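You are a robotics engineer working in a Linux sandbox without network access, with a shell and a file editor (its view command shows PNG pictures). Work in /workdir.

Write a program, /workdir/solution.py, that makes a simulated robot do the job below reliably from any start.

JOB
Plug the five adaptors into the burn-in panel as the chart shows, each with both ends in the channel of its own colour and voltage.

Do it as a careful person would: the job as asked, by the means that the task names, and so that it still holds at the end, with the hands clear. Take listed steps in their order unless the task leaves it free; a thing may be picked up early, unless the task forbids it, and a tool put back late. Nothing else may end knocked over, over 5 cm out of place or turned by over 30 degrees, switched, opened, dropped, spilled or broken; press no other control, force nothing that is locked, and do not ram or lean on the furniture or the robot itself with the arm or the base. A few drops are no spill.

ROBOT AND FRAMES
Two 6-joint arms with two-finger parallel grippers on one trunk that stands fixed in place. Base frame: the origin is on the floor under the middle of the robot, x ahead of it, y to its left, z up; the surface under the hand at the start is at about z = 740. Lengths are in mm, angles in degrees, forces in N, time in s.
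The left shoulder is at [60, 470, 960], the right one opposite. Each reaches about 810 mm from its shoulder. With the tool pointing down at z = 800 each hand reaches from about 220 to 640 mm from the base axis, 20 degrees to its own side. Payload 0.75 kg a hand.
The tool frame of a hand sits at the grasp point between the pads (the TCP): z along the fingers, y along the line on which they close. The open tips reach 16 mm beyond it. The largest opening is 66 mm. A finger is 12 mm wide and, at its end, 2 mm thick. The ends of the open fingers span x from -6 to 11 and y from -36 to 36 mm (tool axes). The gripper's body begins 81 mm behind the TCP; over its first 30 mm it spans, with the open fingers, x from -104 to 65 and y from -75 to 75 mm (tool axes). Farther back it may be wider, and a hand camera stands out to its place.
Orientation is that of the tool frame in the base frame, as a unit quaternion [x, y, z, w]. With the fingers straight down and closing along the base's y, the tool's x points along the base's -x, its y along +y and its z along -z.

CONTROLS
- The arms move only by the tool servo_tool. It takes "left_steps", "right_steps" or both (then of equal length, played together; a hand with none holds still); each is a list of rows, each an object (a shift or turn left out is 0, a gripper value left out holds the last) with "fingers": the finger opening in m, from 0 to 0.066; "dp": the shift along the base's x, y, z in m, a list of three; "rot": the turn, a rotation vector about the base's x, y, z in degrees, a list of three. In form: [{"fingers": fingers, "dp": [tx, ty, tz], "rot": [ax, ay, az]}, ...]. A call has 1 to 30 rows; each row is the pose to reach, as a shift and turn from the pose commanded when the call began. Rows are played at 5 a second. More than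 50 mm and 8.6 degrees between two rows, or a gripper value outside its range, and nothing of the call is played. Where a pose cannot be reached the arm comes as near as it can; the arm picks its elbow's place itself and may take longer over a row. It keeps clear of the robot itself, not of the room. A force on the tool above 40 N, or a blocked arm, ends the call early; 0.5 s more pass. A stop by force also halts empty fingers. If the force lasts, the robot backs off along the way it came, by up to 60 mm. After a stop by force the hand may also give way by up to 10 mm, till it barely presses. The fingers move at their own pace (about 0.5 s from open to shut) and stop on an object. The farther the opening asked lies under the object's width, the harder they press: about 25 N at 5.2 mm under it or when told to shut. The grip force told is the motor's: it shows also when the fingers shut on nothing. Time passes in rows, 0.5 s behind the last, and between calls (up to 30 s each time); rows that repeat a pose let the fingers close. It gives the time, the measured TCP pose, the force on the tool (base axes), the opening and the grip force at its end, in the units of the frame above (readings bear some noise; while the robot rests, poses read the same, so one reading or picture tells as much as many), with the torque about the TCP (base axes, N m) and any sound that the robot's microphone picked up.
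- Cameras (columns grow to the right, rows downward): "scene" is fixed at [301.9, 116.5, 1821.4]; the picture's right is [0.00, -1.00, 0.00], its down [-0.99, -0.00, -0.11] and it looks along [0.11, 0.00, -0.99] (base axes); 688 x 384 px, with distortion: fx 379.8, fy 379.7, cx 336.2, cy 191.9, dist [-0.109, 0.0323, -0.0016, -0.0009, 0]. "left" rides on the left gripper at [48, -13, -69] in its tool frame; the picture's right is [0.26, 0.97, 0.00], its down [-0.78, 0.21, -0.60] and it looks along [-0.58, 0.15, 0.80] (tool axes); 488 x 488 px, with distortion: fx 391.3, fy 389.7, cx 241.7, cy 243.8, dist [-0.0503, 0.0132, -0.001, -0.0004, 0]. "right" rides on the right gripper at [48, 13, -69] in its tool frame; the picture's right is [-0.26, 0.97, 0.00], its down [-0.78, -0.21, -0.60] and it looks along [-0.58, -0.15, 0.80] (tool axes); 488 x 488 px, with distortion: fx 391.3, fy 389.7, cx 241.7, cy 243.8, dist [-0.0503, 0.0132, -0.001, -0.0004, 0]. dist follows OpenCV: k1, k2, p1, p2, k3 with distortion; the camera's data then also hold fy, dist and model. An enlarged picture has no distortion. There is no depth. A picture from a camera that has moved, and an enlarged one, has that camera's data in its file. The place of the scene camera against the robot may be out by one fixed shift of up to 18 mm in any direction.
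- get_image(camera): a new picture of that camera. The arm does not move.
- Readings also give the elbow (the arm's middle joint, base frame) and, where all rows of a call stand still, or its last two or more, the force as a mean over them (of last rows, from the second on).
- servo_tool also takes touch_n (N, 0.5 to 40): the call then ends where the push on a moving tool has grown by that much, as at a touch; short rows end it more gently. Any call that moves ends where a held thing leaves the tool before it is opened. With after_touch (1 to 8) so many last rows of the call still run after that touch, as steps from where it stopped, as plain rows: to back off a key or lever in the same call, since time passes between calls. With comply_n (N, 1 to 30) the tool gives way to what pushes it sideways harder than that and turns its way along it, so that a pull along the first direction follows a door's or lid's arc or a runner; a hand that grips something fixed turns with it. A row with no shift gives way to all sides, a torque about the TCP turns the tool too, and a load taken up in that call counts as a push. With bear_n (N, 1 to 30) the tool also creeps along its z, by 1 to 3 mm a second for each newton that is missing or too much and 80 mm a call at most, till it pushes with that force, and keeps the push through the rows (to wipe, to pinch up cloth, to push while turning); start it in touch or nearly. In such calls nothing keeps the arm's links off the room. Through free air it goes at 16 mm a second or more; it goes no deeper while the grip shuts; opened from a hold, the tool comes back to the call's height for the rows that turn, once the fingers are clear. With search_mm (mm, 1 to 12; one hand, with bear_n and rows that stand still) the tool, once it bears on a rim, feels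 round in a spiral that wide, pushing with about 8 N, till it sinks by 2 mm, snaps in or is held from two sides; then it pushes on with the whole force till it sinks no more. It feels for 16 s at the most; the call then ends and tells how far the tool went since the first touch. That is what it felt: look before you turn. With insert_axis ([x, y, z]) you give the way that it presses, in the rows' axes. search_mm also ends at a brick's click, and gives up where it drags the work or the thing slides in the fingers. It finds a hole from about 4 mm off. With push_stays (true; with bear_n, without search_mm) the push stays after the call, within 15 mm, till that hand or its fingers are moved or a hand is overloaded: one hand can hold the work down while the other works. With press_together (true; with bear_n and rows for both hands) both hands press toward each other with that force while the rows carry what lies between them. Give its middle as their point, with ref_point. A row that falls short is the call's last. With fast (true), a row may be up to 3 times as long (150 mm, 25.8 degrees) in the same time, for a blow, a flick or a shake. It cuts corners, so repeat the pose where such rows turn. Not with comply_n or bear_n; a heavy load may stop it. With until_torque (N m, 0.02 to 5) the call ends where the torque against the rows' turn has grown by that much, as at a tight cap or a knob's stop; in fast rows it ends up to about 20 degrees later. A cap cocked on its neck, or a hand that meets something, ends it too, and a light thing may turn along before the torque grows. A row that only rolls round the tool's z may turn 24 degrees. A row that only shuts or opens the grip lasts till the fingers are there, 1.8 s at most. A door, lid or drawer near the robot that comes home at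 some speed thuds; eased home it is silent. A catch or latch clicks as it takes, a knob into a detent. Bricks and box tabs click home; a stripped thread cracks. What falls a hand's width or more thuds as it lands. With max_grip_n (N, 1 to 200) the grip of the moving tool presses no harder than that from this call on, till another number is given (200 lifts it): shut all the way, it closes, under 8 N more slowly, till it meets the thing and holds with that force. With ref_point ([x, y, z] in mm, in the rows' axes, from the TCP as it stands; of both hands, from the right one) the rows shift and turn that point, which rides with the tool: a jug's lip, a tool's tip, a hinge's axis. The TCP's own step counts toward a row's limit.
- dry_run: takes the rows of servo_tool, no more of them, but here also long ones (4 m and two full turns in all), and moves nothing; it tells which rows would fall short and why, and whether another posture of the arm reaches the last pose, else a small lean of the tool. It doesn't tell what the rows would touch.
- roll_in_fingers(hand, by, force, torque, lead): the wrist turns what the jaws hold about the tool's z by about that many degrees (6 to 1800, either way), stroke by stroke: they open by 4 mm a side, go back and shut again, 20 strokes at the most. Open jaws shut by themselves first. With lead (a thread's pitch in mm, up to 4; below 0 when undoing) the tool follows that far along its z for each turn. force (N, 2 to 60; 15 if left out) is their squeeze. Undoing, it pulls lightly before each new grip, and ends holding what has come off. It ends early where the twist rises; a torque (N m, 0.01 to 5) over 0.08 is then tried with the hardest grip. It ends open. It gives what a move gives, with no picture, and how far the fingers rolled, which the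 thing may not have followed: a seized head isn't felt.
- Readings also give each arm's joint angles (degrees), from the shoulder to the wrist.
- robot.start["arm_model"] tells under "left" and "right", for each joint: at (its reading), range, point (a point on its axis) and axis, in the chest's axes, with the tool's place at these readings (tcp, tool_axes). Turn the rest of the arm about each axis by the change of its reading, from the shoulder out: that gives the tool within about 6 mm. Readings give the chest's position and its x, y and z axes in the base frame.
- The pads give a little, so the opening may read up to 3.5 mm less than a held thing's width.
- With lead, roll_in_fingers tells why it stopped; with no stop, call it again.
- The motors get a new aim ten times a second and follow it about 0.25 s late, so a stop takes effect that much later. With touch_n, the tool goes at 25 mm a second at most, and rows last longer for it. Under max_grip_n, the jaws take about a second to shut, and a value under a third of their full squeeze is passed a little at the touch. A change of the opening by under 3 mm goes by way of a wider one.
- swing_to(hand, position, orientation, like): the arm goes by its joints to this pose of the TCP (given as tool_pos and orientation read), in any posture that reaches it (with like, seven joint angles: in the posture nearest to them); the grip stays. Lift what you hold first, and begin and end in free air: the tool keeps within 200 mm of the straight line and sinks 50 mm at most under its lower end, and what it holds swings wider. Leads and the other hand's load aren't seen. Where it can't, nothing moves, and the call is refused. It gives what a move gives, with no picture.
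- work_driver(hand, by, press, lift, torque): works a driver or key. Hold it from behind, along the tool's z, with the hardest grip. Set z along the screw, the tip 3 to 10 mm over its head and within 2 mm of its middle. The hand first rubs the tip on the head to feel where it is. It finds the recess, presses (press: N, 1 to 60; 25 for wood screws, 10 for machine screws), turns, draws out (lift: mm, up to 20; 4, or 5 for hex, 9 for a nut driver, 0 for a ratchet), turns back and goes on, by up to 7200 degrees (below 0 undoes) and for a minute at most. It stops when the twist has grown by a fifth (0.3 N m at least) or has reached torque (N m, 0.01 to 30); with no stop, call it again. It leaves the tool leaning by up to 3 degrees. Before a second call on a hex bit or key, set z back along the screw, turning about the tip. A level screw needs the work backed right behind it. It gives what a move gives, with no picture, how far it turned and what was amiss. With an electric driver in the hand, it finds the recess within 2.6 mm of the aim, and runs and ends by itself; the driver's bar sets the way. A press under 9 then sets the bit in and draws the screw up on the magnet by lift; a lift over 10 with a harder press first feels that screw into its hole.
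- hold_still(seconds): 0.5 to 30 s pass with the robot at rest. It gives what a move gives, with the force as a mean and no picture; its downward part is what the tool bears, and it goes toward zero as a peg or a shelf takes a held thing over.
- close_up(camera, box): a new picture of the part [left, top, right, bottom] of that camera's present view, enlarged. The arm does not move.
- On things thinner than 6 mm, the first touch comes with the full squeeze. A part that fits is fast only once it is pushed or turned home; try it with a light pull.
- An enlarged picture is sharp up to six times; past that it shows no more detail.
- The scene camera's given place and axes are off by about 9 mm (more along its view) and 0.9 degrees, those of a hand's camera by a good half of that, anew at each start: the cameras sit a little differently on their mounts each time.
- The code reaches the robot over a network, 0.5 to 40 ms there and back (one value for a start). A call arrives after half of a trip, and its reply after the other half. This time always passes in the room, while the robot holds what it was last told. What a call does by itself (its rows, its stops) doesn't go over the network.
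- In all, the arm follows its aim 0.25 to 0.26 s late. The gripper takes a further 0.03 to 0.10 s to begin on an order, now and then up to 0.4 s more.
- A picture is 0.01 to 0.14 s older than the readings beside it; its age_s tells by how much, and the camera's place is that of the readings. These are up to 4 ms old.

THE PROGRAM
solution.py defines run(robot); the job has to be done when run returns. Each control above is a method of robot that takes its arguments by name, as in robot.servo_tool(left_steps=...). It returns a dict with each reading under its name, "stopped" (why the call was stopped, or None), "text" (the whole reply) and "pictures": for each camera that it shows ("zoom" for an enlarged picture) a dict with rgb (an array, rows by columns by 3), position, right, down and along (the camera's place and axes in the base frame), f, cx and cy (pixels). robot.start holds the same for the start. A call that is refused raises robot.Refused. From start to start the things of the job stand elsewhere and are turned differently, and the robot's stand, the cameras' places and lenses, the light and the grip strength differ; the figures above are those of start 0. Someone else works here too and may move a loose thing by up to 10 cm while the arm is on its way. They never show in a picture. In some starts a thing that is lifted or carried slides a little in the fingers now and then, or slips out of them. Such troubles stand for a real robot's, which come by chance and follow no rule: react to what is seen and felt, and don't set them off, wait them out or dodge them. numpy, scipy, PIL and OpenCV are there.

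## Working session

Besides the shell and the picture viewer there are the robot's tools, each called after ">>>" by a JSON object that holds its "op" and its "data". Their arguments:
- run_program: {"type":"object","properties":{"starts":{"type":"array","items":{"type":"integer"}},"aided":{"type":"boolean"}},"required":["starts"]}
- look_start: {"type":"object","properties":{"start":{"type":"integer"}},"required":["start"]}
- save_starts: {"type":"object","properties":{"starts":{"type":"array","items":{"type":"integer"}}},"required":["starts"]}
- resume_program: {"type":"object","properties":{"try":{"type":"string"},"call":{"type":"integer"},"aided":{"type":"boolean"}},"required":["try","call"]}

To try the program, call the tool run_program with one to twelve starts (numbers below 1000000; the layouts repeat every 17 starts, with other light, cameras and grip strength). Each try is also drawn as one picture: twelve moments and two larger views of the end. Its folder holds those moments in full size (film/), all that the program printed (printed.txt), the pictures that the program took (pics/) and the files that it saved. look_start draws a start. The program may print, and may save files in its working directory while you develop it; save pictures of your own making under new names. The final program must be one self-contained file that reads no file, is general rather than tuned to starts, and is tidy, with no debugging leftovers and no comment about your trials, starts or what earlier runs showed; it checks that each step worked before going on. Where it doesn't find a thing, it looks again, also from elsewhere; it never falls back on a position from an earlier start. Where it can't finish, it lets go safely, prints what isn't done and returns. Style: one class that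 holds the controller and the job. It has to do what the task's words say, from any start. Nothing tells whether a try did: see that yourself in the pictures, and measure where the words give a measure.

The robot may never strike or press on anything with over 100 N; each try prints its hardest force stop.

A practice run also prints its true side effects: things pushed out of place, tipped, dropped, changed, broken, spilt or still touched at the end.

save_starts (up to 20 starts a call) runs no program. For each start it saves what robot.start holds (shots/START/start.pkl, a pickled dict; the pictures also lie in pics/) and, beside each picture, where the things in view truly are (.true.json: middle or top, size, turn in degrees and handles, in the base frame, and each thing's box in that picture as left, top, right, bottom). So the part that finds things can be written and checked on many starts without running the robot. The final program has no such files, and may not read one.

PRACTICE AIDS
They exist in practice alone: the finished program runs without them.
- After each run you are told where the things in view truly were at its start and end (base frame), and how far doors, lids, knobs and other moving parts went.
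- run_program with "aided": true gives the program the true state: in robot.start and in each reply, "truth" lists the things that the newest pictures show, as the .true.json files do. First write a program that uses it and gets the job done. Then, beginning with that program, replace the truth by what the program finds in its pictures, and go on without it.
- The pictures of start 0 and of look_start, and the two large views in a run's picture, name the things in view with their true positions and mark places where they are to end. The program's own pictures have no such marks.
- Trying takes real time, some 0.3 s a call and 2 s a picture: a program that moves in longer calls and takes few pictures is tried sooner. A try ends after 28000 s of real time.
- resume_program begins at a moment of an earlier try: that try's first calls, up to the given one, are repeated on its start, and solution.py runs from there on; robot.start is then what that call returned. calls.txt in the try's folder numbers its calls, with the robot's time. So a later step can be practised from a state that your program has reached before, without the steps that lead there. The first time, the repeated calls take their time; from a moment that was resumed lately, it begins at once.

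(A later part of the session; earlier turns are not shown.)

```bash
cd /workdir/dev; wc -l *.py; cat core.py
```

```text
    16 an1.py
    11 an2.py
    18 an3.py
    33 an4.py
    23 an5.py
    17 an6.py
    13 an7.py
    17 ba.py
    36 ba2.py
    32 base.py
    21 bias.py
    28 col.py
   499 core.py
    14 ctl.py
    55 debug.py
    26 det.py
    41 dims.py
   184 exp1.py
   176 exp1b.py
   204 exp1c.py
    12 exp2.py
    34 fing.py
    24 fing0.py
   559 job.py
    25 kin.py
     9 ls.py
     9 offl.py
    13 plot.py
    23 reach.py
    17 rect0.py
    13 sheet.py
    14 t1.py
   227 vis.py
  2443 total
"""Plugs the five adaptors into the burn-in panel, each with both ends in its own channel.

All places are in the panel's frame (mm): the origin lies on the table under the middle of its
face, x points into it, y to the left, z up.  The hand cameras measure where they are from the
print on that face, and where the fingers and plugs are from their outlines.
"""
from collections import namedtuple
from types import SimpleNamespace

import cv2
import numpy as np
from numpy.linalg import inv, norm
from scipy.ndimage import gaussian_filter1d
from scipy.spatial.transform import Rotation

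HANDS = ("left", "right")
COLOURS = ("white", "blue", "black", "yellow", "red")      # 5, 9, 12, 15 and 24 V, from the left
CHANNEL_PITCH, SOCKET_HEIGHT, PANEL_HEIGHT, PANEL_HALF_WIDTH = 124.0, 54.6, 133.0, 312.0

# A plug's frame lies in the middle of its body's front face, with x along the pins.
Shape = namedtuple("Shape", "length half_width half_height chamfer pins socket grip_back grip_down")
SHAPES = {"mains": Shape(42.0, 16.0, 12.0, 1.5, 16.0, 30.0, 22.0, 4.0),
          "load": Shape(28.0, 6.4, 6.4, 1.0, 10.0, -30.0, 14.0, 2.5)}

# A hand's frame has the tool's axes and lies between the finger tips.
TIPS = np.array([2.3, 0.0, 17.5])
JOINTS = [0, 1, 3, 4, 5, 6]
STICK_BAND = np.radians([0.27, 0.66, 0.38, 0.08, 0.08, 0.08])      # how far a sliding joint trails its aim
STIFFNESS = np.array([172e3, 172e3, 166e3, 57e3, 57e3, 57e3])      # N mm per radian
OPEN, FINGER_PLAY = 66.0, 8.0
CRUISE = 92.0                                                      # finger tips above all plugs and leads
MAP_X, MAP_Y = np.arange(-340, 0, 2.0), np.arange(-480, 480, 2.0)


# ---------------------------------------------------------------- geometry

def frame(position=(0, 0, 0), rotation=np.eye(3)):
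    pose = np.eye(4)
    pose[:3, :3], pose[:3, 3] = rotation, position
    return pose


def turn(degrees):
    return cv2.Rodrigues(np.radians(np.array(degrees, float)))[0]


def turn_of(rotation):
    return Rotation.from_matrix(rotation[:3, :3]).as_rotvec(degrees=True)


def twist(x):
    return frame(x[:3], turn(x[3:6]))


def carry(pose, points):
    return np.asarray(points, float) @ pose[:3, :3].T + pose[:3, 3]


def ramp(x, zero, one):
    return np.clip((x - zero) / (one - zero), 0, 1)


def attitude(yaw, tilt):
    """The tool pointing down, leant by tilt so that the fingers point ahead, and turned by yaw."""
    return turn((0, 0, yaw)) @ turn((0, -tilt, 0)) @ np.diag([-1.0, 1.0, -1.0])


def socket_pose(colour, kind):
    return frame((0, lane(colour) + SHAPES[kind].socket, SOCKET_HEIGHT))


def lying(kind, x, y, yaw):
    """The frame of a plug that lies on the table with the middle of its body at x, y."""
    shape = SHAPES[kind]
    return frame((x, y, shape.half_height), turn((0, 0, yaw))) @ frame((shape.length / 2, 0, 0))


def hold_on(kind, tilt):
    """The hand's frame in the frame of a plug that it holds."""
    return frame((-SHAPES[kind].grip_back, 0, -SHAPES[kind].grip_down), attitude(0, tilt))


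def lane(colour):
    """The y of the middle of a channel, along which its lead hangs once it is plugged in."""
    return (2 - COLOURS.index(colour)) * CHANNEL_PITCH


def box(xs, ys, zs):
    return np.array([[x, y, z] for x in xs for y in ys for z in zs], float)


def plug_solid(shape, radius=4.0):
    arc = np.radians(np.arange(0, 91, 18))
    rings = ((0, shape.chamfer), (-shape.chamfer, 0), (shape.chamfer - shape.length, 0), (-shape.length, shape.chamfer))
    return np.vstack([np.c_[0 * arc + x, sy * (shape.half_width - radius + (radius - inset) * np.cos(arc)),
                            sz * (shape.half_height - radius + (radius - inset) * np.sin(arc))]
                      for x, inset in rings for sy in (-1, 1) for sz in (-1, 1)])


def finger_solids(opening, length=35.0):
    return [np.array([[x, side * (opening / 2 + y), -d] for d in (0, length)
                      for y, flare in ((0.29 + 0.076 * d, 0.31), (2.07 + 0.38 * d, 0.22))
                      for x in (-5.05 - 0.31 * d, 5.05 + flare * d)]) for side in (-1, 1)]


def panel_print():
    """Points on the edges of the print: place, direction (the dark side to its left), is a thin line."""
    rows = []

    def line(start, end, count, thin=False):
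        start, way = np.array(start, float), np.subtract(end, start)
        rows.extend([*(start + way * (i + 0.5) / count), *(way / norm(way)), thin] for i in range(count))

    def rectangle(y0, y1, z0, z1, corner, across, upright, thin):
        line((y0 + corner, z0), (y1 - corner, z0), across, thin)
        line((y1, z0 + corner), (y1, z1 - corner), upright, thin)
        line((y1 - corner, z1), (y0 + corner, z1), across, thin)
        line((y0, z1 - corner), (y0, z0 + corner), upright, thin)

    for colour in COLOURS:
        _, y, z = socket_pose(colour, "mains")[:3, 3]
        rectangle(y - 19.15, y + 18.85, z - 16.9, z + 17.1, 3, 8, 8, True)
        rectangle(y - 5.0, y + 25.1, z + 34.1, z + 53.3, 1.5, 6, 4, colour == "white")
        for slot in (y - 6.35, y + 6.35):
            rectangle(slot - 1.6, slot + 1.6, z - 4, z + 4, 0.8, 1, 3, False)
        _, y, z = socket_pose(colour, "load")[:3, 3]
        rows.extend([y + 8.9 * np.cos(a), z + 0.3 + 8.9 * np.sin(a), -np.sin(a), np.cos(a), False]
                    for a in np.arange(20) * np.pi / 10)
    line((-308, SOCKET_HEIGHT + 61.3), (308, SOCKET_HEIGHT + 61.3), 80)
    line((308, SOCKET_HEIGHT - 52.5), (-308, SOCKET_HEIGHT - 52.5), 60)
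    rows = np.array(rows, float)
    return np.c_[0 * rows[:, 0], rows[:, :2]], np.c_[0 * rows[:, 0], rows[:, 2:4]], rows[:, 4] > 0


SOLIDS = {kind: plug_solid(shape) for kind, shape in SHAPES.items()}
PRINT_POINTS, PRINT_WAYS, PRINT_THIN = panel_print()
GRIPPER_BODY = np.vstack([box(np.linspace(-102, -40, 8), (-22, 22), [-98]), box([-20], (-75, 75), [-80])])
PANEL_SOLID = box((0, 120), (-PANEL_HALF_WIDTH - 4, PANEL_HALF_WIDTH + 4), (0, PANEL_HEIGHT))


def rows_along(path, pace):
    """Rows for servo_tool that go straight from pose to pose of the path, at about pace mm a row."""
    legs = [(start, end[:3, 3] - start[:3, 3], turn_of(end @ inv(start))) for start, end in zip(path, path[1:])]
    counts = np.array([max(norm(shift) / pace, norm(rotation) / 6, 0.1) for _, shift, rotation in legs])
    counts = np.ceil(counts * min(1, (30 - len(legs)) / counts.sum())).astype(int)
    return [{"dp": ((start[:3, 3] + shift * i / count - path[0][:3, 3]) / 1000).tolist(),
             "rot": turn_of(turn(rotation * i / count) @ start[:3, :3] @ path[0][:3, :3].T).tolist()}
            for (start, shift, rotation), count in zip(legs, counts) for i in range(1, count + 1)]


def adjust(residuals, x, sigma, scale, rounds=4):
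    """Robust least squares, with a prior of spread sigma round zero; gives x, residuals, covariance."""
    x, sigma = np.array(x, float), np.array(sigma, float)
    for _ in range(rounds):
        r = residuals(x)
        jacobian = np.array([(residuals(x + 0.01 * e) - r) * 100 for e in np.eye(len(x))]).T
        weight = 1 / (1 + (r / scale) ** 2) ** 2 / scale ** 2
        hessian = jacobian.T @ (jacobian * weight[:, None]) + np.diag(sigma ** -2.0)
        x = x - np.linalg.solve(hessian, jacobian.T @ (weight * r) + x / sigma ** 2)
    return x, residuals(x), inv(hessian)


# ---------------------------------------------------------------- pictures

def make_view(picture):
    """A picture without distortion, with its lens and the camera's pose as the arm reads it."""
    lens = np.array([[picture["f"], 0, picture["cx"]], [0, picture.get("fy", picture["f"]), picture["cy"]], [0, 0, 1.0]])
    rgb = np.asarray(picture["rgb"])
    if picture.get("dist") is not None:
        maps = cv2.initUndistortRectifyMap(lens, np.array(picture["dist"], float), None, lens, rgb.shape[1::-1], cv2.CV_32FC1)
        rgb = cv2.remap(rgb, *maps, cv2.INTER_CUBIC, borderMode=cv2.BORDER_REPLICATE)
    axes = Rotation.from_matrix(np.array([picture["right"], picture["down"], picture["along"]]).T).as_matrix()
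    return SimpleNamespace(rgb=rgb.astype(np.float32), dim=rgb.min(2).astype(np.float32), lens=lens,
                           read=frame(picture["position"], axes), hidden=np.zeros(rgb.shape[:2], np.uint8))


def pixels(view, to_camera, points):
    seen = carry(to_camera, points)
    return seen[..., :2] / np.maximum(seen[..., 2:], 5.0) * np.diag(view.lens)[:2] + view.lens[:2, 2]


def sample(image, uv):
    uv = uv.astype(np.float32)
    if uv.ndim == 2:
        return sample(image, uv[None])[0] if len(uv) else image[0, :0]
    return cv2.remap(image, uv[..., 0], uv[..., 1], cv2.INTER_LINEAR, borderMode=cv2.BORDER_REPLICATE)


def within(view, uv, margin=3):
    return ((uv > margin) & (uv < np.array(view.dim.shape[::-1]) - 1 - margin)).all(-1)


def cover(view, solids, grow):
    """The mask of what convex solids, each given with its pose in the camera, hide."""
    mask = np.zeros(view.dim.shape, np.uint8)
    for to_camera, corners in solids:
        if (carry(to_camera, corners)[:, 2] > 5).any():
            cv2.fillConvexPoly(mask, cv2.convexHull(np.clip(pixels(view, to_camera, corners), -9999, 9999).astype(np.int32)), 1)
    return cv2.dilate(mask, np.ones((2 * grow + 1,) * 2, np.uint8))


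def profiles(image, uv, normals, reach):
    steps = np.arange(-reach, reach + 0.1, 0.5)
    rays = uv[:, None] + steps[None, :, None] * normals[:, None]
    return steps, sum(sample(image, rays + k * (normals[:, ::-1] * [1, -1])[:, None]) for k in (-1, 0, 1)) / 3


def peaks(steps, score):
    at, rows = np.clip(score.argmax(1), 1, len(steps) - 2), np.arange(len(score))
    before, top, after = score[rows, at - 1], score[rows, at], score[rows, at + 1]
    shift = 0.25 * np.clip((before - after) / np.minimum(before - 2 * top + after, -1e-9), -1, 1)
    return steps[at] + shift, np.where((top >= before) & (top >= after), top, 0)


def panel_grey(view, camera):
    """The colour of the bare face of the panel in this picture, or None where too little shows."""
    points = np.vstack([carry(socket_pose(colour, "mains"), box([0], (-25, -30, -35, -40, -75, -80, -85), (-38, -10, 0, 16, 22)))
                        for colour in COLOURS])
    uv = pixels(view, inv(camera), points)
    colours = sample(view.rgb, uv)[within(view, uv) & (sample(view.hidden, uv) == 0)]
    if len(colours) < 6:
        return None
    return np.median(colours[colours.sum(1) > 0.7 * np.percentile(colours.sum(1), 80)], 0)


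def balance(view, grey):
    view.colour = (cv2.GaussianBlur(view.rgb, (0, 0), 0.7) / grey).astype(np.float32)
    total = view.colour.sum(2) + 0.03
    view.redness = (view.colour[..., 0] - view.colour[..., 1]) / total
    view.blueness = (view.colour[..., 2] - view.colour[..., 1]) / total
    view.light = total / 3


def likeness(view, colour):
    """How far each pixel has this colour, from 0 to 1."""
    a, b, light = view.redness, view.blueness, view.light
    if colour == "blue":
        return ramp(b, 0.04, 0.15) * ramp(a, 0.05, 0)
    if colour == "yellow":
        return ramp(b, -0.1, -0.2) * ramp(a, -0.06, 0.03)
    if colour == "red":
        return ramp(a, 0.1, 0.25) * ramp(b, -0.2, -0.13)
    if colour == "table":
        return ramp(a, -0.05, -0.1) * ramp(b, 0.06, 0.01) * ramp(b, -0.2, -0.14)
    grey = ramp(a, -0.11, -0.04) * ramp(a, 0.12, 0.07) * ramp(b, -0.12, -0.07) * ramp(b, 0.13, 0.08)
    return grey * (ramp(light, 0.5, 0.7) if colour == "white" else ramp(light, 0.6, 0.42))


# ---------------------------------------------------------------- the panel in a picture

def print_edges(view, to_camera):
    """Which points of the print show, where, and the way from their dark to their light side."""
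    uv = pixels(view, to_camera, PRINT_POINTS)
    shown = np.flatnonzero(within(view, uv) & (carry(to_camera, PRINT_POINTS)[:, 2] > 20) & (sample(view.hidden, uv) == 0))
    points, ways, uv = PRINT_POINTS[shown], PRINT_WAYS[shown], uv[shown]
    along = pixels(view, to_camera, points + 0.1 * ways) - uv
    normals = along[:, ::-1] * [1, -1] / (norm(along, axis=1)[:, None] + 1e-9)
    outward = pixels(view, to_camera, points + 0.1 * np.cross(ways, [1, 0, 0])) - uv
    return shown, uv, normals * np.sign((outward * normals).sum(1))[:, None]


def print_marks(view, to_camera, reach):
    shown, uv, normals = print_edges(view, to_camera)
    if not len(shown):
        return PRINT_POINTS[:0], normals, uv, 0
    steps, light = profiles(view.dim, uv, normals, reach + 3)
    thin = PRINT_THIN[shown]
    score = np.where(thin[:, None], 40 * gaussian_filter1d(light, 2, order=2), 8 * gaussian_filter1d(light, 2, order=1))
    score *= np.exp(-0.3 * (steps / reach) ** 2) / (light.max(1, keepdims=True) + 10)
    offset, strength = peaks(steps[5:-5], score[:, 5:-5])
    found = strength > np.where(thin, 0.05, 0.12)
    return PRINT_POINTS[shown][found], normals[found], (uv + normals * offset[:, None])[found], len(shown)


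def track_panel(view, camera, sigma, reaches, start=np.zeros(6), pivot=(0, 0, 100)):
    """Fits the camera's pose to the print.  Gives the pose, how many points agree, and their share."""
    def moved(x):
        return camera @ frame(pivot) @ twist(x) @ frame(np.negative(pivot))

    x = start
    for reach in reaches:
        points, normals, marks, shown = print_marks(view, inv(moved(x)), reach)
        if len(points) < 10:
            return SimpleNamespace(camera=camera, count=0, share=0.0)
        x, r, spread = adjust(lambda x: ((pixels(view, inv(moved(x)), points) - marks) * normals).sum(1),
                              x, sigma, max(0.6, reach / 4))
    count = int((abs(r) < 1).sum())
    return SimpleNamespace(camera=moved(x), count=count, share=count / shown, spread=spread)


def match_panel(view, camera, shift, angle):
    """Like track_panel, for a pose that may be out by some shift (mm) and angle (degrees)."""
    sigma = [shift] * 3 + [angle] * 3
    best = track_panel(view, camera, sigma, (8, 6, 4, 3, 2))
    if best.share > 0.96:
        return best
    smooth = np.log(cv2.GaussianBlur(view.dim, (0, 0), 2.5) + 20)
    slope = np.dstack([cv2.Sobel(smooth, -1, 1, 0), cv2.Sobel(smooth, -1, 0, 1)]) * (view.hidden == 0)[..., None]
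    span = min(60, 12 + 3 * shift + 8 * angle)
    shifts = box(*[np.arange(-span, span + 1, 2.5)] * 2, [0])[:, :2]
    for roll in (0, -1.2 * angle, 1.2 * angle):
        shown, uv, normals = print_edges(view, inv(camera @ twist([0, 0, 0, 0, 0, roll])))
        uv, normals = uv[~PRINT_THIN[shown]], normals[~PRINT_THIN[shown]]
        if len(uv) < 8:
            continue
        depth = np.median(carry(inv(camera), PRINT_POINTS[shown])[:, 2])
        score = np.clip((sample(slope, uv + shifts[:, None]) * normals).sum(2), -0.6, 0.6).sum(1)
        start = np.r_[-shifts[score.argmax()] * depth / view.lens[0, 0], 0, 0, 0, roll]
        for reaches in ((8, 6, 4, 3, 2), (16, 12, 9, 6, 4, 3, 2)):
            fit = track_panel(view, camera, sigma, reaches, start)
            best = fit if fit.count > best.count else best
        if best.share > 0.96:
            break
    return best


def channel_template(step):
    y, z = np.meshgrid(np.arange(32, -86, -step), np.arange(74, -32, -step))
    shade = np.full(y.shape, 0.8, np.float32)
    shade[(abs(y) < 19) & (abs(z) < 17)] = 0.9
    shade[(abs(abs(y) - 6.35) < 1.6) & (abs(z) < 4)] = 0.1
    shade[(abs(y + 46) < 26) & (abs(z - 45) < 10)] = 0.6
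    shade[(np.hypot(y + 60, z) < 8.9) | ((abs(y - 10) < 15) & (abs(z - 43.7) < 9.6)) | (z > 61.3)] = 0.2
    corners = np.array([[0, y[i, j], z[i, j]] for i, j in ((0, 0), (0, -1), (-1, -1), (-1, 0))])
    return cv2.GaussianBlur(shade, (0, 0), 1), corners


def swatches_agree(view, camera):
    """Whether the channels in view have the colours that the chart gives them."""
    grey = panel_grey(view, camera)
    if grey is None:
        return False
    balance(view, grey)
    verdicts = []
    for colour in COLOURS:
        uv = pixels(view, inv(camera) @ socket_pose(colour, "mains"), box([0], (0, 10, 20), (39, 44, 49)))
        if within(view, uv).all() and not sample(view.hidden, uv).any():
            verdicts.append(np.median(sample(likeness(view, colour), uv)) > 0.5)
    return bool(verdicts) and all(verdicts)


def find_panel(view, step=1.5):
    """Finds the panel, upright somewhere ahead of the robot, with no earlier pose to go by."""
    template, corners = channel_template(step)
    rows, columns = template.shape
    y, z = np.meshgrid(np.arange(560, -560, -step), np.arange(140, -140, -step))
    matches = []
    for distance in range(470, 650, 25):
        for roll in (-4, 0, 4):
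            plane = carry(frame((distance, 100, 805), turn((roll, 0, 0))), np.dstack([0 * y, y, z]))
            uv = pixels(view, inv(view.read), plane)
            score = cv2.matchTemplate(cv2.GaussianBlur(sample(view.dim, uv), (0, 0), 1), template, cv2.TM_CCOEFF_NORMED)
            whole = cv2.erode(within(view, uv, 0).astype(np.uint8), np.ones(template.shape), anchor=(0, 0))
            score *= whole[:score.shape[0], :score.shape[1]]
            i, j = np.unravel_index(score.argmax(), score.shape)
            matches.append((score[i, j], plane[i, j], uv[[i, i, i + rows - 1, i + rows - 1], [j, j + columns - 1, j + columns - 1, j]]))
    best = None
    for _, place, uv in sorted(matches, key=lambda match: -match[0])[:3]:
        for colour in COLOURS:
            points = carry(socket_pose(colour, "mains"), corners)
            camera, middle = frame(points[0] - place) @ view.read, frame(points.mean(0))
            x, _, _ = adjust(lambda x: (pixels(view, inv(camera) @ middle @ twist(x) @ inv(middle), points) - uv).ravel(),
                             np.zeros(6), [30, 30, 30, 4, 4, 4], 4)
            fit = track_panel(view, middle @ inv(twist(x)) @ inv(middle) @ camera, [20, 20, 20, 4, 4, 4],
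                              (8, 8, 6, 5, 4, 3, 2), pivot=(0, 0, 250))
            if fit.count > (best.count if best else 80) and swatches_agree(view, fit.camera):
                best = fit
    return best


# ---------------------------------------------------------------- solids in a picture

def outline(view, to_camera, corners, gap=5.0):
    """Points on a convex solid's outline, their outward normals, and the corners they lie between."""
    uv = pixels(view, to_camera, corners)
    first = cv2.convexHull(uv.astype(np.float32), returnPoints=False).ravel()
    second = np.roll(first, -1)
    sides = uv[second] - uv[first]
    lengths = norm(sides, axis=1) + 1e-9
    normals = sides[:, ::-1] * [1, -1] / lengths[:, None]
    normals *= np.sign((normals * (uv[first] - uv[first].mean(0))).sum(1))[:, None]
    ends = np.r_[0, np.cumsum(lengths)]
    places = np.arange(gap / 2, min(ends[-1], 5000), gap)
    side = np.searchsorted(ends, places) - 1
    first, second, part = first[side], second[side], (places - ends[side]) / lengths[side]
    depth = np.maximum(carry(to_camera, corners)[:, 2], 5)
    part = (part * depth[first] / (part * depth[first] + (1 - part) * depth[second]))[:, None]
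    return corners[first] * (1 - part) + corners[second] * part, normals[side], np.minimum(first, second)


def outline_marks(view, uv, normals, like, reach):
    """Where, along each normal, the solid's colour ends; and whether it does."""
    steps, share = profiles(like, uv, normals, reach + 4)
    slope = norm(gaussian_filter1d(profiles(view.colour, uv, normals, reach + 4)[1], 1.5, axis=1, order=1), axis=2)
    drop = np.clip(share[:, :-10] - share[:, 10:], 0, 1)
    score = np.sqrt(slope[:, 5:-5] / (slope.max(1, keepdims=True) + 1e-6) * drop) * (drop > 0.3)
    offset, strength = peaks(steps[5:-5], score * np.exp(-0.25 * (steps[5:-5] / reach) ** 2))
    return uv + normals * offset[:, None], strength > 0.35


def fit_solids(view, placed, solids, like, sigma, reaches, hidden=None, corners_used=999):
    """Fits the parameters x of placed(x), the solids' pose in the camera, to their outlines."""
    x = np.zeros(len(sigma))
    for reach in reaches:
        points, normals, corner = map(np.concatenate, zip(*(outline(view, placed(x), solid) for solid in solids)))
        uv = pixels(view, placed(x), points)
        shown = within(view, uv, 5) & (corner < corners_used)
        if hidden is not None:
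            shown &= sample(hidden, uv) == 0
        if shown.sum() < 6:
            return SimpleNamespace(x=x, count=0, share=0.0, shown=0.0)
        marks, found = outline_marks(view, uv[shown], normals[shown], like, reach)
        points, normals, marks = points[shown][found], normals[shown][found], marks[found]
        x, r, spread = adjust(lambda x: ((pixels(view, placed(x), points) - marks) * normals).sum(1), x, sigma, max(0.8, reach / 3))
    count = int((abs(r) < 1.3).sum())
    return SimpleNamespace(x=x, count=count, share=count / shown.sum(), shown=shown.mean(), spread=spread, marks=marks)


def table_pixels(view, xs, ys, z):
    x, y = np.meshgrid(xs, ys, indexing="ij")
    points = np.dstack([x, y, 0 * x + z])
    uv = pixels(view, inv(view.camera), points)
    return uv, within(view, uv, 0) & (carry(inv(view.camera), points)[..., 2] > 20)


def plug_candidates(view, like, kind):
    """Places and turns at which the colour's patch has the plug's outline, best first."""
    shape, eye = SHAPES[kind], view.camera[:3, 3]
    height, free = shape.half_height, 1 - view.off_table.astype(np.float32)
    uv, shown = table_pixels(view, MAP_X, MAP_Y, height)
    patch = sample(like * free, uv) * shown
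    blobs = cv2.GaussianBlur(patch, (0, 0), shape.half_width / 3.5) - 0.7 * cv2.GaussianBlur(patch, (0, 0), shape.half_width)
    tops = np.argwhere((blobs == cv2.dilate(blobs, np.ones((int(shape.half_width) | 1,) * 2))) & (blobs > 0.2))
    radius, play = int(0.8 * shape.length + 1.2 * height), 12
    grid = np.arange(-radius - play, radius + play + 1.0)
    found = []
    for i, j in tops[np.argsort(-blobs[tuple(tops.T)])][:12]:
        middle = np.array([MAP_X[i], MAP_Y[j]])
        uv, shown = table_pixels(view, middle[0] + grid, middle[1] + grid, height)
        local = (sample(like, uv) - 0.5) * sample(free, uv) * shown
        best = (0,)
        for yaw in range(-90, 90, 10):
            corners = carry(lying(kind, *middle, yaw), SOLIDS[kind])
            shadow = (eye + (corners - eye) * (height - eye[2]) / (corners[:, 2:] - eye[2]))[:, :2] - middle + radius
            body = np.zeros((2 * radius + 1,) * 2, np.uint8)
            cv2.fillConvexPoly(body, cv2.convexHull(np.round(shadow[:, ::-1] * 8).astype(np.int32)), 1, shift=3)
            ring = cv2.dilate(body, np.ones((9, 9))) - body
            score = cv2.matchTemplate(local, (body / body.sum() - ring / max(ring.sum(), 1)).astype(np.float32), cv2.TM_CCORR)
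            at = np.unravel_index(score.argmax(), score.shape)
            best = max(best, (score[at], *(middle + at - play), yaw))
        if best[0] > 0.5:
            found.append(best)
    return sorted(found, reverse=True)


def fit_plug(view, plug, pose, sigma, reaches, hidden):
    """Fits a plug's pose, shifted and turned about its middle within sigma, to its outline."""
    colour, kind = plug
    middle = frame((-SHAPES[kind].length / 2, 0, 0))
    to_camera, back = inv(view.camera) @ pose @ middle, inv(middle)
    scale = view.lens[0, 0] / norm(to_camera[:3, 3])
    fit = fit_solids(view, lambda x: to_camera @ twist(x) @ back, [SOLIDS[kind]], likeness(view, colour), sigma,
                     [2 + reach * scale for reach in reaches], hidden)
    fit.pose = pose @ middle @ twist(fit.x) @ back
    return fit


def fit_lying(view, plug, pose):
    return fit_plug(view, plug, pose, [5, 5, 0.3 if view.anchored else 3, 0.1, 0.1, 10], (4, 2, 1, 0), view.off_table)


def lead_cue(view, plug, pose):
    """How much the picture shows of a black sleeve and a lead behind the plug: 0 to 1, or None."""
    colour, kind = plug
    shape, to_camera = SHAPES[kind], inv(view.camera) @ pose
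    hidden = view.off_table | cover(view, [(to_camera, SOLIDS[kind])], 1)
    fan = box([-1], np.linspace(-0.45, 0.45, 19), np.linspace(-0.3, 0, 3) * (kind == "mains"))
    shares = []
    for shade, distances, spread in (("black", (3, 5, 7), 0.3), (colour, (20, 24, 28, 32), 1)):
        uv = pixels(view, to_camera, np.array(distances)[:, None, None] * fan * [1, spread, spread] - [shape.length, 0, 0])
        shown = (within(view, uv) & (sample(hidden, uv) == 0)).mean(1) > 0.7
        shares.extend(sample(likeness(view, shade), uv).max(1)[shown])
    return np.mean(shares) if len(shares) > 1 else None


def find_lying(view, plug):
    """The best match for a plug that lies on the table, or None."""
    colour, kind = plug
    best = None
    for score, x, y, yaw in plug_candidates(view, likeness(view, colour), kind)[:3]:
        fit = fit_lying(view, plug, lying(kind, x, y, yaw))
        ways = (fit.pose, fit.pose @ frame((-SHAPES[kind].length, 0, 0), turn((0, 0, 180))))
        cues = [0.5 if cue is None else cue for cue in (lead_cue(view, plug, way) for way in ways)]
        way = np.argmax([cue + 0.3 * pose[0, 0] for cue, pose in zip(cues, ways)])
        fit.pose, fit.score = ways[way], score + fit.share * fit.shown + 0.5 * cues[way]
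        fit.parts = score, fit.share, fit.shown, cues[way], cues[1 - way]
        if fit.score > (best.score if best else 1.35):
            best = fit
    return best
```

```bash
cd /workdir/dev; sed -n 1,420p job.py
```

```text
# ---------------------------------------------------------------- the robot and the job

class Job:
    """A plug is named by (colour, kind).  A step that goes wrong raises RuntimeError, and is tried anew."""

    def __init__(self, robot):
        self.robot, self.reading = robot, dict(robot.start)
        self.arms = {hand: self.arm_model(hand) for hand in HANDS}
        self.places = {}                    # where the loose plugs were last seen
        self.plugged = set()
        self.cleared = set()                # channels whose lane has been made free
        self.bare = np.zeros((len(MAP_X), len(MAP_Y)), np.float32)      # where the table was seen to be bare

    # ------------------------------------------------------------ where the hands are

    def arm_model(self, hand):
        told, chest = self.reading["arm_model"][hand], np.array(self.reading["chest position"], float)
        axes = np.array(told["axis"], float)[JOINTS]
        tool = frame(told["tcp"] + chest, Rotation.from_matrix(np.array(told["tool_axes"]).T).as_matrix())
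        return SimpleNamespace(
            at=np.radians(told["at"])[JOINTS], limits=np.array(told["range"], float)[JOINTS], tool=tool,
            points=np.array(told["point"])[JOINTS] + chest, axes=axes / norm(axes, axis=1)[:, None],
            side=1 if hand == "left" else -1, slack=np.zeros(6), offset=np.zeros(3), skew=np.eye(3),
            mount=None, grey=None, plug=None, held=None)

    def forward(self, hand, joints):
        """The tool's pose in the base frame at these joint angles, and its Jacobian."""
        arm, pose, axes, points = self.arms[hand], np.eye(4), [], []
        for axis, point, angle in zip(arm.axes, arm.points, joints - arm.at):
            axes.append(pose[:3, :3] @ axis)
            points.append(carry(pose, point))
            rotation = turn(np.degrees(angle) * axis)
            pose = pose @ frame(point - rotation @ point, rotation)
        pose = pose @ arm.tool
        return pose, np.vstack([np.cross(axes, pose[:3, 3] - points).T, np.transpose(axes)])

    def inverse(self, hand, tool, joints):
        """The joint angles near the given ones that reach the tool's pose, and how far they miss it."""
        weight = np.array([1, 1, 1, 200, 200, 200.0])
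        for _ in range(30):
            pose, jacobian = self.forward(hand, joints)
            error = weight * np.r_[tool[:3, 3] - pose[:3, 3], np.radians(turn_of(tool @ inv(pose)))]
            if norm(error) < 0.02:
                break
            jacobian = jacobian * weight[:, None]
            change = np.linalg.solve(jacobian.T @ jacobian + 10 * np.eye(6), jacobian.T @ error)
            joints = joints + change * min(1, 0.4 / abs(change).max())
        return joints, norm(error)

    def tool(self, hand):
        return frame(self.reading[hand + "_tool_pos"], Rotation.from_quat(self.reading[hand + "_orientation"]).as_matrix())

    def joints(self, hand):
        return self.inverse(hand, self.tool(hand), np.radians(self.reading[hand + "_joint angles"])[JOINTS])[0]

    def opening(self, hand):
        return self.reading[hand + "_gripper_width"]

    def pose(self, hand):
        """The hand's frame: what the motors read, put right by what the camera last saw."""
        arm = self.arms[hand]
        return frame(arm.offset) @ self.tool(hand) @ frame(TIPS, arm.skew)

    def tool_for(self, hand, pose):
        arm = self.arms[hand]
        return frame(-arm.offset) @ pose @ inv(frame(TIPS, arm.skew))

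    def anchor(self, hand, camera):
        arm = self.arms[hand]
        true, read = camera @ inv(arm.mount), self.tool(hand) @ frame(TIPS)
        arm.offset, arm.skew = true[:3, 3] - read[:3, 3], read[:3, :3].T @ true[:3, :3]

    # ------------------------------------------------------------ moving

    def servo(self, hand, rows):
        self.reading.update(self.robot.servo_tool(**{hand + "_steps": rows}))
        arm = self.arms[hand]
        if arm.plug and self.opening(hand) < SHAPES[arm.plug[1]].half_width:
            self.places.pop(arm.plug, None)
            arm.plug = None
            arm.slack = 0 * arm.slack
            raise RuntimeError("the plug slipped out of the fingers")
        if self.reading["stopped"]:
            arm.slack = 0 * arm.slack
            raise RuntimeError(self.reading["stopped"])

    def grip(self, hand, opening):
        self.servo(hand, [{"fingers": opening / 1000}] * 2)

    def move(self, hand, *poses, fingers=None, push=None):
        """Moves through the poses.  Each joint is aimed past the last by its friction, and by what it
        yields under a push (N) toward the panel; slack is how far its aim lies from where it is."""
        arm, joints = self.arms[hand], self.joints(hand)
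        error = self.inverse(hand, self.tool_for(hand, poses[-1]), joints)[0] - joints
        aim = joints + np.where(abs(error) > STICK_BAND / 15, error + np.sign(error) * STICK_BAND,
                                np.clip(arm.slack, -STICK_BAND, STICK_BAND) / 2)
        aim += self.forward(hand, joints)[1][0] * (push or 0) / STIFFNESS
        path = [self.forward(hand, joints + arm.slack)[0], *(self.tool_for(hand, pose) for pose in poses[:-1]),
                self.forward(hand, aim)[0]]
        rows = rows_along(path, 8 if push is not None else 22 if arm.plug else 36)
        if fingers is not None:
            rows[len(rows) // 2]["fingers"] = fingers / 1000
        self.servo(hand, rows)
        moved = self.joints(hand) - joints
        arm.slack = aim - joints - moved
        if push is None:
            slid = ramp(np.degrees(abs(moved)), 0.05, 0.25) * (0.35 + 0.65 * ramp(np.degrees(abs(moved).max()), 2, 10))
            play = STICK_BAND + np.radians(0.4)
            arm.slack = np.clip(arm.slack + slid * (np.sign(moved) * STICK_BAND - arm.slack), -play, play)

    def settle(self, hand, pose, tolerance, tries=4):
        for _ in range(tries):
            if (abs(self.pose(hand)[:3, 3] - pose[:3, 3]) < tolerance).all():
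                break
            self.move(hand, pose)

    def travel(self, hand, pose, fingers=None):
        """Goes to the pose over the top of all plugs and leads."""
        def above(pose):
            x, y, z = pose[:3, 3]
            return frame((min(x, -60), y, max(z, CRUISE)), pose[:3, :3])

        here = self.pose(hand)
        far = norm((here - pose)[:2, 3]) > 30
        self.move(hand, *(above(end) for end in (here, pose) if far and end[2, 3] < CRUISE), pose, fingers=fingers)

    def rest(self, hand):
        pose = frame((-200, 270 if hand == "left" else -420, 190), attitude(0, 0))
        if norm((self.pose(hand) - pose)[:3, 3]) > 40:
            self.travel(hand, pose, OPEN)

    def give_way_to(self, hand):
        self.rest(HANDS[hand == "left"])

    # ------------------------------------------------------------ what the arms can reach

    def strain(self, hand, pose):
        """How awkward the pose is; infinite where it is out of reach or the gripper would meet the panel."""
        arm = self.arms[hand]
        x, y, z = carry(pose, GRIPPER_BODY).T
        if np.max([-x, z - PANEL_HEIGHT, abs(y) - PANEL_HALF_WIDTH - 6], 0).min() < 3:
            return np.inf
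        tool = self.tool_for(hand, pose)
        ahead, aside = (tool[:3, 3] - arm.points[0])[:2]
        bearing = -arm.side * np.degrees(np.arctan2(aside, ahead))
        joints, miss = self.inverse(hand, tool, np.radians([bearing, 35, 85, 0, 45, bearing]))
        joints = np.degrees(joints)
        spare = np.minimum(joints - arm.limits[:, 0], arm.limits[:, 1] - joints)
        if miss > 1 or (spare < [3, 3, 14, 10, 5, 10]).any():
            return np.inf
        return 3 * ramp(spare[1], 12, 3) + 3 * ramp(abs(joints[4]), 25, 5) + 2 * ramp(abs(joints[3]), 45, 110)

    def best_tilt(self, hand, kind, *places):
        """The easiest tilt at which the hand can hold a plug in all these places, or None."""
        best = (np.inf, None)
        for tilt in sorted(range(12, 43, 3), key=lambda tilt: abs(tilt - 25)):
            cost = abs(tilt - 25) / 12
            for place in places:
                if cost < best[0]:
                    cost += self.strain(hand, place @ hold_on(kind, tilt))
            best = (cost, tilt) if cost < best[0] else best
        return best[1]

    def hands_for(self, y):
        """Both hands, the nearer to this y first."""
        return sorted(HANDS, key=lambda hand: abs(self.arms[hand].points[0, 1] + self.arms[hand].offset[1] - y))

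    def middle(self):
        """The y that lies straight ahead of the robot, where both hands reach."""
        return np.mean([self.arms[hand].offset[1] for hand in HANDS])

    # ------------------------------------------------------------ looking

    def picture(self, hand):
        return make_view(self.robot.get_image(camera=hand)["pictures"][hand])

    def calibrate(self, hand):
        """Finds the panel, and how the camera sits on the hand."""
        arm, view = self.arms[hand], make_view(self.robot.start["pictures"][hand])
        for place in ((380, 260, 1020), (340, 150, 980), (400, 340, 1050), None):
            rated = inv(self.tool(hand) @ frame(TIPS)) @ view.read
            view.hidden = cover(view, [(inv(rated), solid) for solid in finger_solids(OPEN, 70)], 20)
            panel = find_panel(view) if self.opening(hand) > OPEN - 2 else None
            if panel:
                def mounted(x):
                    return frame(x[:3]) @ rated @ frame(rotation=turn(x[3:]))

                arm.grey = panel_grey(view, panel.camera)
                fingers = fit_solids(view, lambda x: inv(mounted(x)), finger_solids(OPEN), likeness(view, "black"),
                                     [4, 4, 4, 0.3, 0.3, 0.3], (45, 35, 25, 18, 12, 8, 5, 3, 2), corners_used=4)
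                if fingers.share > 0.6:
                    arm.mount = mounted(fingers.x)
                    return self.anchor(hand, panel.camera)
            if place is None:
                raise RuntimeError("the panel was not found")
            self.move(hand, frame(np.multiply(place, (1, arm.side, 1)), attitude(0, 0)), fingers=OPEN)
            view = self.picture(hand)

    def look(self, hand, doubt=(5, 2)):
        """Takes a picture, and puts the hand's pose right by the panel's print where enough of it shows."""
        arm, view = self.arms[hand], self.picture(hand)
        view.fingers = cover(view, [(inv(arm.mount), solid) for solid in finger_solids(self.opening(hand), 70)], 4)
        view.camera = self.pose(hand) @ arm.mount
        plugs = [(socket_pose(*plug), plug[1]) for plug in self.plugged]
        plugs += [(self.pose(hand) @ arm.held, arm.plug[1])] if arm.plug else []
        view.hidden = view.fingers | cover(view, [(inv(view.camera) @ pose, SOLIDS[kind]) for pose, kind in plugs], 5)
        view.panel = match_panel(view, view.camera, *doubt)
        view.anchored = view.panel.count >= 25 and view.panel.share > 0.6
        if view.anchored:
            view.camera = view.panel.camera
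            self.anchor(hand, view.camera)
            grey = panel_grey(view, view.camera)
            arm.grey = arm.grey if grey is None else grey
        balance(view, arm.grey)
        view.off_table = view.hidden | cover(view, [(inv(view.camera), PANEL_SOLID)], 1)
        uv, shown = table_pixels(view, MAP_X, MAP_Y, 2)
        shown &= sample(view.off_table, uv) == 0
        self.bare[shown] = sample(likeness(view, "table"), uv)[shown]
        return view

    def loose(self):
        return [(colour, kind) for colour in COLOURS for kind in SHAPES if (colour, kind) not in self.plugged]

    def survey(self, ys, x=-200):
        """Looks down on the table at each y, and notes where the loose plugs lie."""
        scores = {}
        for y in ys:
            hand = self.hands_for(y)[0]
            self.give_way_to(hand)
            self.travel(hand, frame((x, y, 170), attitude(0, 5)), OPEN)
            view = self.look(hand, (6, 2.5))
            for plug in self.loose():
                found = find_lying(view, plug)
                if found and found.score > scores.get(plug, 0):
                    scores[plug], self.places[plug] = found.score, found.pose

    def search(self, plug):
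        """Makes sure that the plug's place is known, looking from ever more sides."""
        for ys, x in (((200, 30, -150, -300), -200), ((-370, -220, -70, 110, 290), -140), ((260, 80, -80, -260), -270)):
            if plug not in self.places:
                self.survey(ys, x)
        if plug not in self.places:
            raise RuntimeError("the plug was not found")

    def measure_hold(self, hand):
        """Sees how the plug sits between the fingers, where it may have slid."""
        arm, view = self.arms[hand], self.look(hand)
        colour, kind = arm.plug
        hidden = view.fingers
        if colour == "black":
            hidden = hidden | cover(view, [(inv(view.camera) @ socket_pose(colour, "load"), box([0], (-9, 9), (-9, 9)))], 2)
        expected = self.pose(hand) @ arm.held
        fits = [fit_plug(view, arm.plug, expected, [3, 0.4, 3, 0.5, 4, 0.5], reaches, hidden)
                for reaches in ((1.5, 1, 0.5, 0), (7, 5, 3, 2, 1, 0.5, 0))]
        fit = fits[fits[1].count > fits[0].count + 2]
        if fit.share > 0.6:
            arm.held = inv(self.pose(hand)) @ fit.pose
        return fit

    def measure_gap(self, hand, plug):
        """How far the plug stands out from home, or None where it does not show in its socket."""
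        self.plugged.add(plug)
        view = self.look(hand)
        self.plugged.discard(plug)
        fit = max((fit_plug(view, plug, frame((-gap, 0, 0)) @ socket_pose(*plug), [3, 0.4, 0.4, 1, 1.5, 1], (2, 1, 0.5, 0), view.fingers)
                   for gap in (0, 3, 6)), key=lambda fit: fit.count)
        return (-fit.pose[0, 3] if view.anchored and fit.share > 0.4 else None), fit

    # ------------------------------------------------------------ handling a plug

    def close_on(self, hand, plug, place):
        """Shuts the fingers, and takes the plug to lie square between them."""
        arm, width = self.arms[hand], 2 * SHAPES[plug[1]].half_width
        self.grip(hand, 0)
        if not width - 3.6 < self.opening(hand) < width + 1:
            self.grip(hand, width + 2 * FINGER_PLAY)
            raise RuntimeError(f"the fingers shut to {self.opening(hand)} mm, not on the plug")
        grasp = inv(place) @ self.pose(hand)
        tilt = np.degrees(np.arctan2(grasp[0, 2], -grasp[2, 2]))
        arm.plug, arm.held = plug, inv(frame(grasp[:3, 3] * [1, 0, 1], attitude(0, tilt)))

    def pick_up(self, hand, plug, tilt):
        shape, hold = SHAPES[plug[1]], hold_on(plug[1], tilt)
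        self.give_way_to(hand)
        expected = self.places.pop(plug)
        self.travel(hand, expected @ hold @ frame((12, 0, -68)), OPEN)
        found = find_lying(self.look(hand), plug)
        if not found:
            raise RuntimeError("the plug is not where it was")
        self.places[plug] = found.pose
        if norm((found.pose - expected)[:2, 3]) > 25 or self.strain(hand, found.pose @ hold) == np.inf:
            raise RuntimeError("the plug has been moved")
        self.move(hand, found.pose @ hold @ frame((0, 0, -26)), fingers=2 * (shape.half_width + FINGER_PLAY))
        found = fit_lying(self.look(hand, (3, 1.5)), plug, self.places.pop(plug))
        if found.share < 0.4:
            raise RuntimeError("the plug has been moved")
        self.settle(hand, found.pose @ hold, (2, 2, 1.3))
        self.close_on(hand, plug, found.pose)

    def let_go(self, hand):
        """Opens the fingers, and draws back to where the camera sees the plug."""
        arm = self.arms[hand]
        width, arm.plug = 2 * SHAPES[arm.plug[1]].half_width, None
        self.grip(hand, width + 2 * FINGER_PLAY)
        self.move(hand, self.pose(hand) @ frame((0, 0, -30)), self.pose(hand) @ frame((12, 0, -68)), fingers=OPEN)

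    def lay_down(self, hand, place):
        arm = self.arms[hand]
        plug = arm.plug
        self.travel(hand, frame((0, 0, 25)) @ place @ inv(arm.held))
        self.measure_hold(hand)
        self.settle(hand, frame((0, 0, -0.5)) @ place @ inv(arm.held), (4, 4, 1.5), 2)
        self.let_go(hand)
        found = find_lying(self.look(hand), plug)
        if found:
            self.places[plug] = found.pose

    def depth(self, hand):
        """How deep the held plug's pins are in its socket, and how far to the left and above it."""
        arm = self.arms[hand]
        return (self.pose(hand) @ arm.held - socket_pose(*arm.plug))[:3, 3] + [SHAPES[arm.plug[1]].pins, 0, 0]

    def at_depth(self, hand, depth, aside=(0, 0)):
        """The hand's pose that gives the held plug this depth."""
        arm = self.arms[hand]
        return socket_pose(*arm.plug) @ frame((depth - SHAPES[arm.plug[1]].pins, *aside)) @ inv(arm.held)

    def find_way_in(self, hand, aside):
        """Sets the pins on the socket and presses lightly; tells whether they went in."""
        self.settle(hand, self.at_depth(hand, -4.5, aside), 1.5)
        self.move(hand, self.at_depth(hand, -1.5, aside))
        for force in (0, 2, 5, 8):
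            self.move(hand, self.at_depth(hand, max(self.depth(hand)[0], -1.5) + 2.5, aside), push=force)
            if self.depth(hand)[0] > 4.5:
                return True
        return False

    def press_home(self, hand):
        """Pushes ever harder till the plug goes no deeper; tells whether that is at its full depth."""
        pins, entry = SHAPES[self.arms[hand].plug[1]].pins, self.depth(hand)
        for force in (10, 14, 18, 21, 23, 25):
            before = self.depth(hand)[0]
            self.move(hand, self.at_depth(hand, min(before + 4, pins + 2), entry[1:]), push=force)
            depth = self.depth(hand)
            if norm((depth - entry)[1:]) > 3:
                return False
            if force > 20 and depth[0] < before + 0.4 or norm(self.reading[hand + "_contact_force"]) > 33:
                break
        self.move(hand, self.pose(hand), push=1)
        return depth[0] > pins - 3

    def draw_out(self, hand):
        """Takes the held plug straight back from the panel."""
        for _ in range(3):
            depth = self.depth(hand)
            if depth[0] > -3:
                self.move(hand, self.at_depth(hand, -6, depth[1:]), push=-8 * (depth[0] > 4))

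    def insert(self, hand):
        arm = self.arms[hand]
        for asides in (((0, 0), (0, 0), (0, 1.8), (0, -1.8)),
                       ((0, 0), (1.6, 0), (-1.6, 0), (0, 3.4), (0, -3.4)),
                       ((0, 0), (1.5, 2), (-1.5, -2), (-1.5, 2), (1.5, -2))):
            self.travel(hand, self.at_depth(hand, -22, (0, 28)))
            self.measure_hold(hand)
            self.move(hand, self.at_depth(hand, -12), self.at_depth(hand, -7))
            self.measure_hold(hand)
            for aside in asides:
                if self.find_way_in(hand, aside) and self.press_home(hand):
                    return
                self.draw_out(hand)
        raise RuntimeError("the plug did not go in")

    def confirm(self, hand, plug):
        """Sees whether the plug is fully home, and pushes it again where it is not."""
        tilt = self.best_tilt(hand, plug[1], socket_pose(*plug))
        hold = hold_on(plug[1], tilt)
        for shift in (0, 15, -15, 0):
            self.settle(hand, socket_pose(*plug) @ hold @ frame((12, shift, -68)), 10, 1)
            gap, _ = self.measure_gap(hand, plug)
            if gap is not None and gap < 1.5:
                return self.plugged.add(plug)
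            if gap is not None:
                place = frame((-gap, 0, 0)) @ socket_pose(*plug)
                self.move(hand, place @ hold @ frame((0, 0, -26)), fingers=2 * (SHAPES[plug[1]].half_width + FINGER_PLAY))
                self.settle(hand, place @ hold, 1.2)
                self.close_on(hand, plug, place)
                self.press_home(hand)
                self.let_go(hand)
        raise RuntimeError("the plug is not seen to be home")

    # ------------------------------------------------------------ making room

    def free_spot(self, plug, y, usable, lanes=()):
        """A bare place near this y for which usable(place) holds, away from other plugs and hanging leads."""
        colour, kind = plug
        shape = SHAPES[kind]
        across = np.linspace(-1, 1, 17)
        body = box(np.linspace(-shape.length - 8, shape.pins + 4, 16), across * (shape.half_width + 4), [0])
        fingers = box(np.linspace(-10, 10, 6) - shape.grip_back, across * (shape.half_width + FINGER_PLAY + 8), [0])
        footprint = np.vstack([body, fingers]) + [shape.length / 2, 0, 0]
        spots = box(np.arange(-230, -70, 6), y + np.arange(-120, 121, 4), (0, -15, 15, -30, 30))
        ways = np.exp(1j * np.radians(spots[:, 2]))
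        middles = spots[:, 0] + 1j * spots[:, 1]
        points = middles[:, None] + ways[:, None] * (footprint[:, 0] + 1j * footprint[:, 1])
        cost = 600 * (1 - sample(self.bare, np.dstack([points.imag - MAP_Y[0], points.real - MAP_X[0]]) / 2).mean(1))
        cost += abs(spots[:, 1] - y) + 0.25 * abs(spots[:, 0] + 110) + 0.8 * abs(spots[:, 2])
        for other, place in self.places.items():
            if other != plug:
                size = SHAPES[other[1]]
                seen = (complex(*carry(place, (-size.length / 2, 0, 0))[:2]) - middles) / ways
                behind, beside = -seen.real, abs(seen.imag) - size.half_width
                cost += 200 * ramp(beside, shape.half_width + 28, shape.half_width + 12) * ramp(abs(behind), 80, 60)
                cost += 60 * ramp(beside, 20, 5) * (behind > -200)
        for hanging in {colour for colour, _ in self.plugged} - {colour} | set(lanes):
            cost += 150 * ramp(abs(spots[:, 1] - lane(hanging)) - 30 - shape.half_width, 20, 6)
        refused = []
        for x, y, yaw in spots[np.argsort(cost)]:
```

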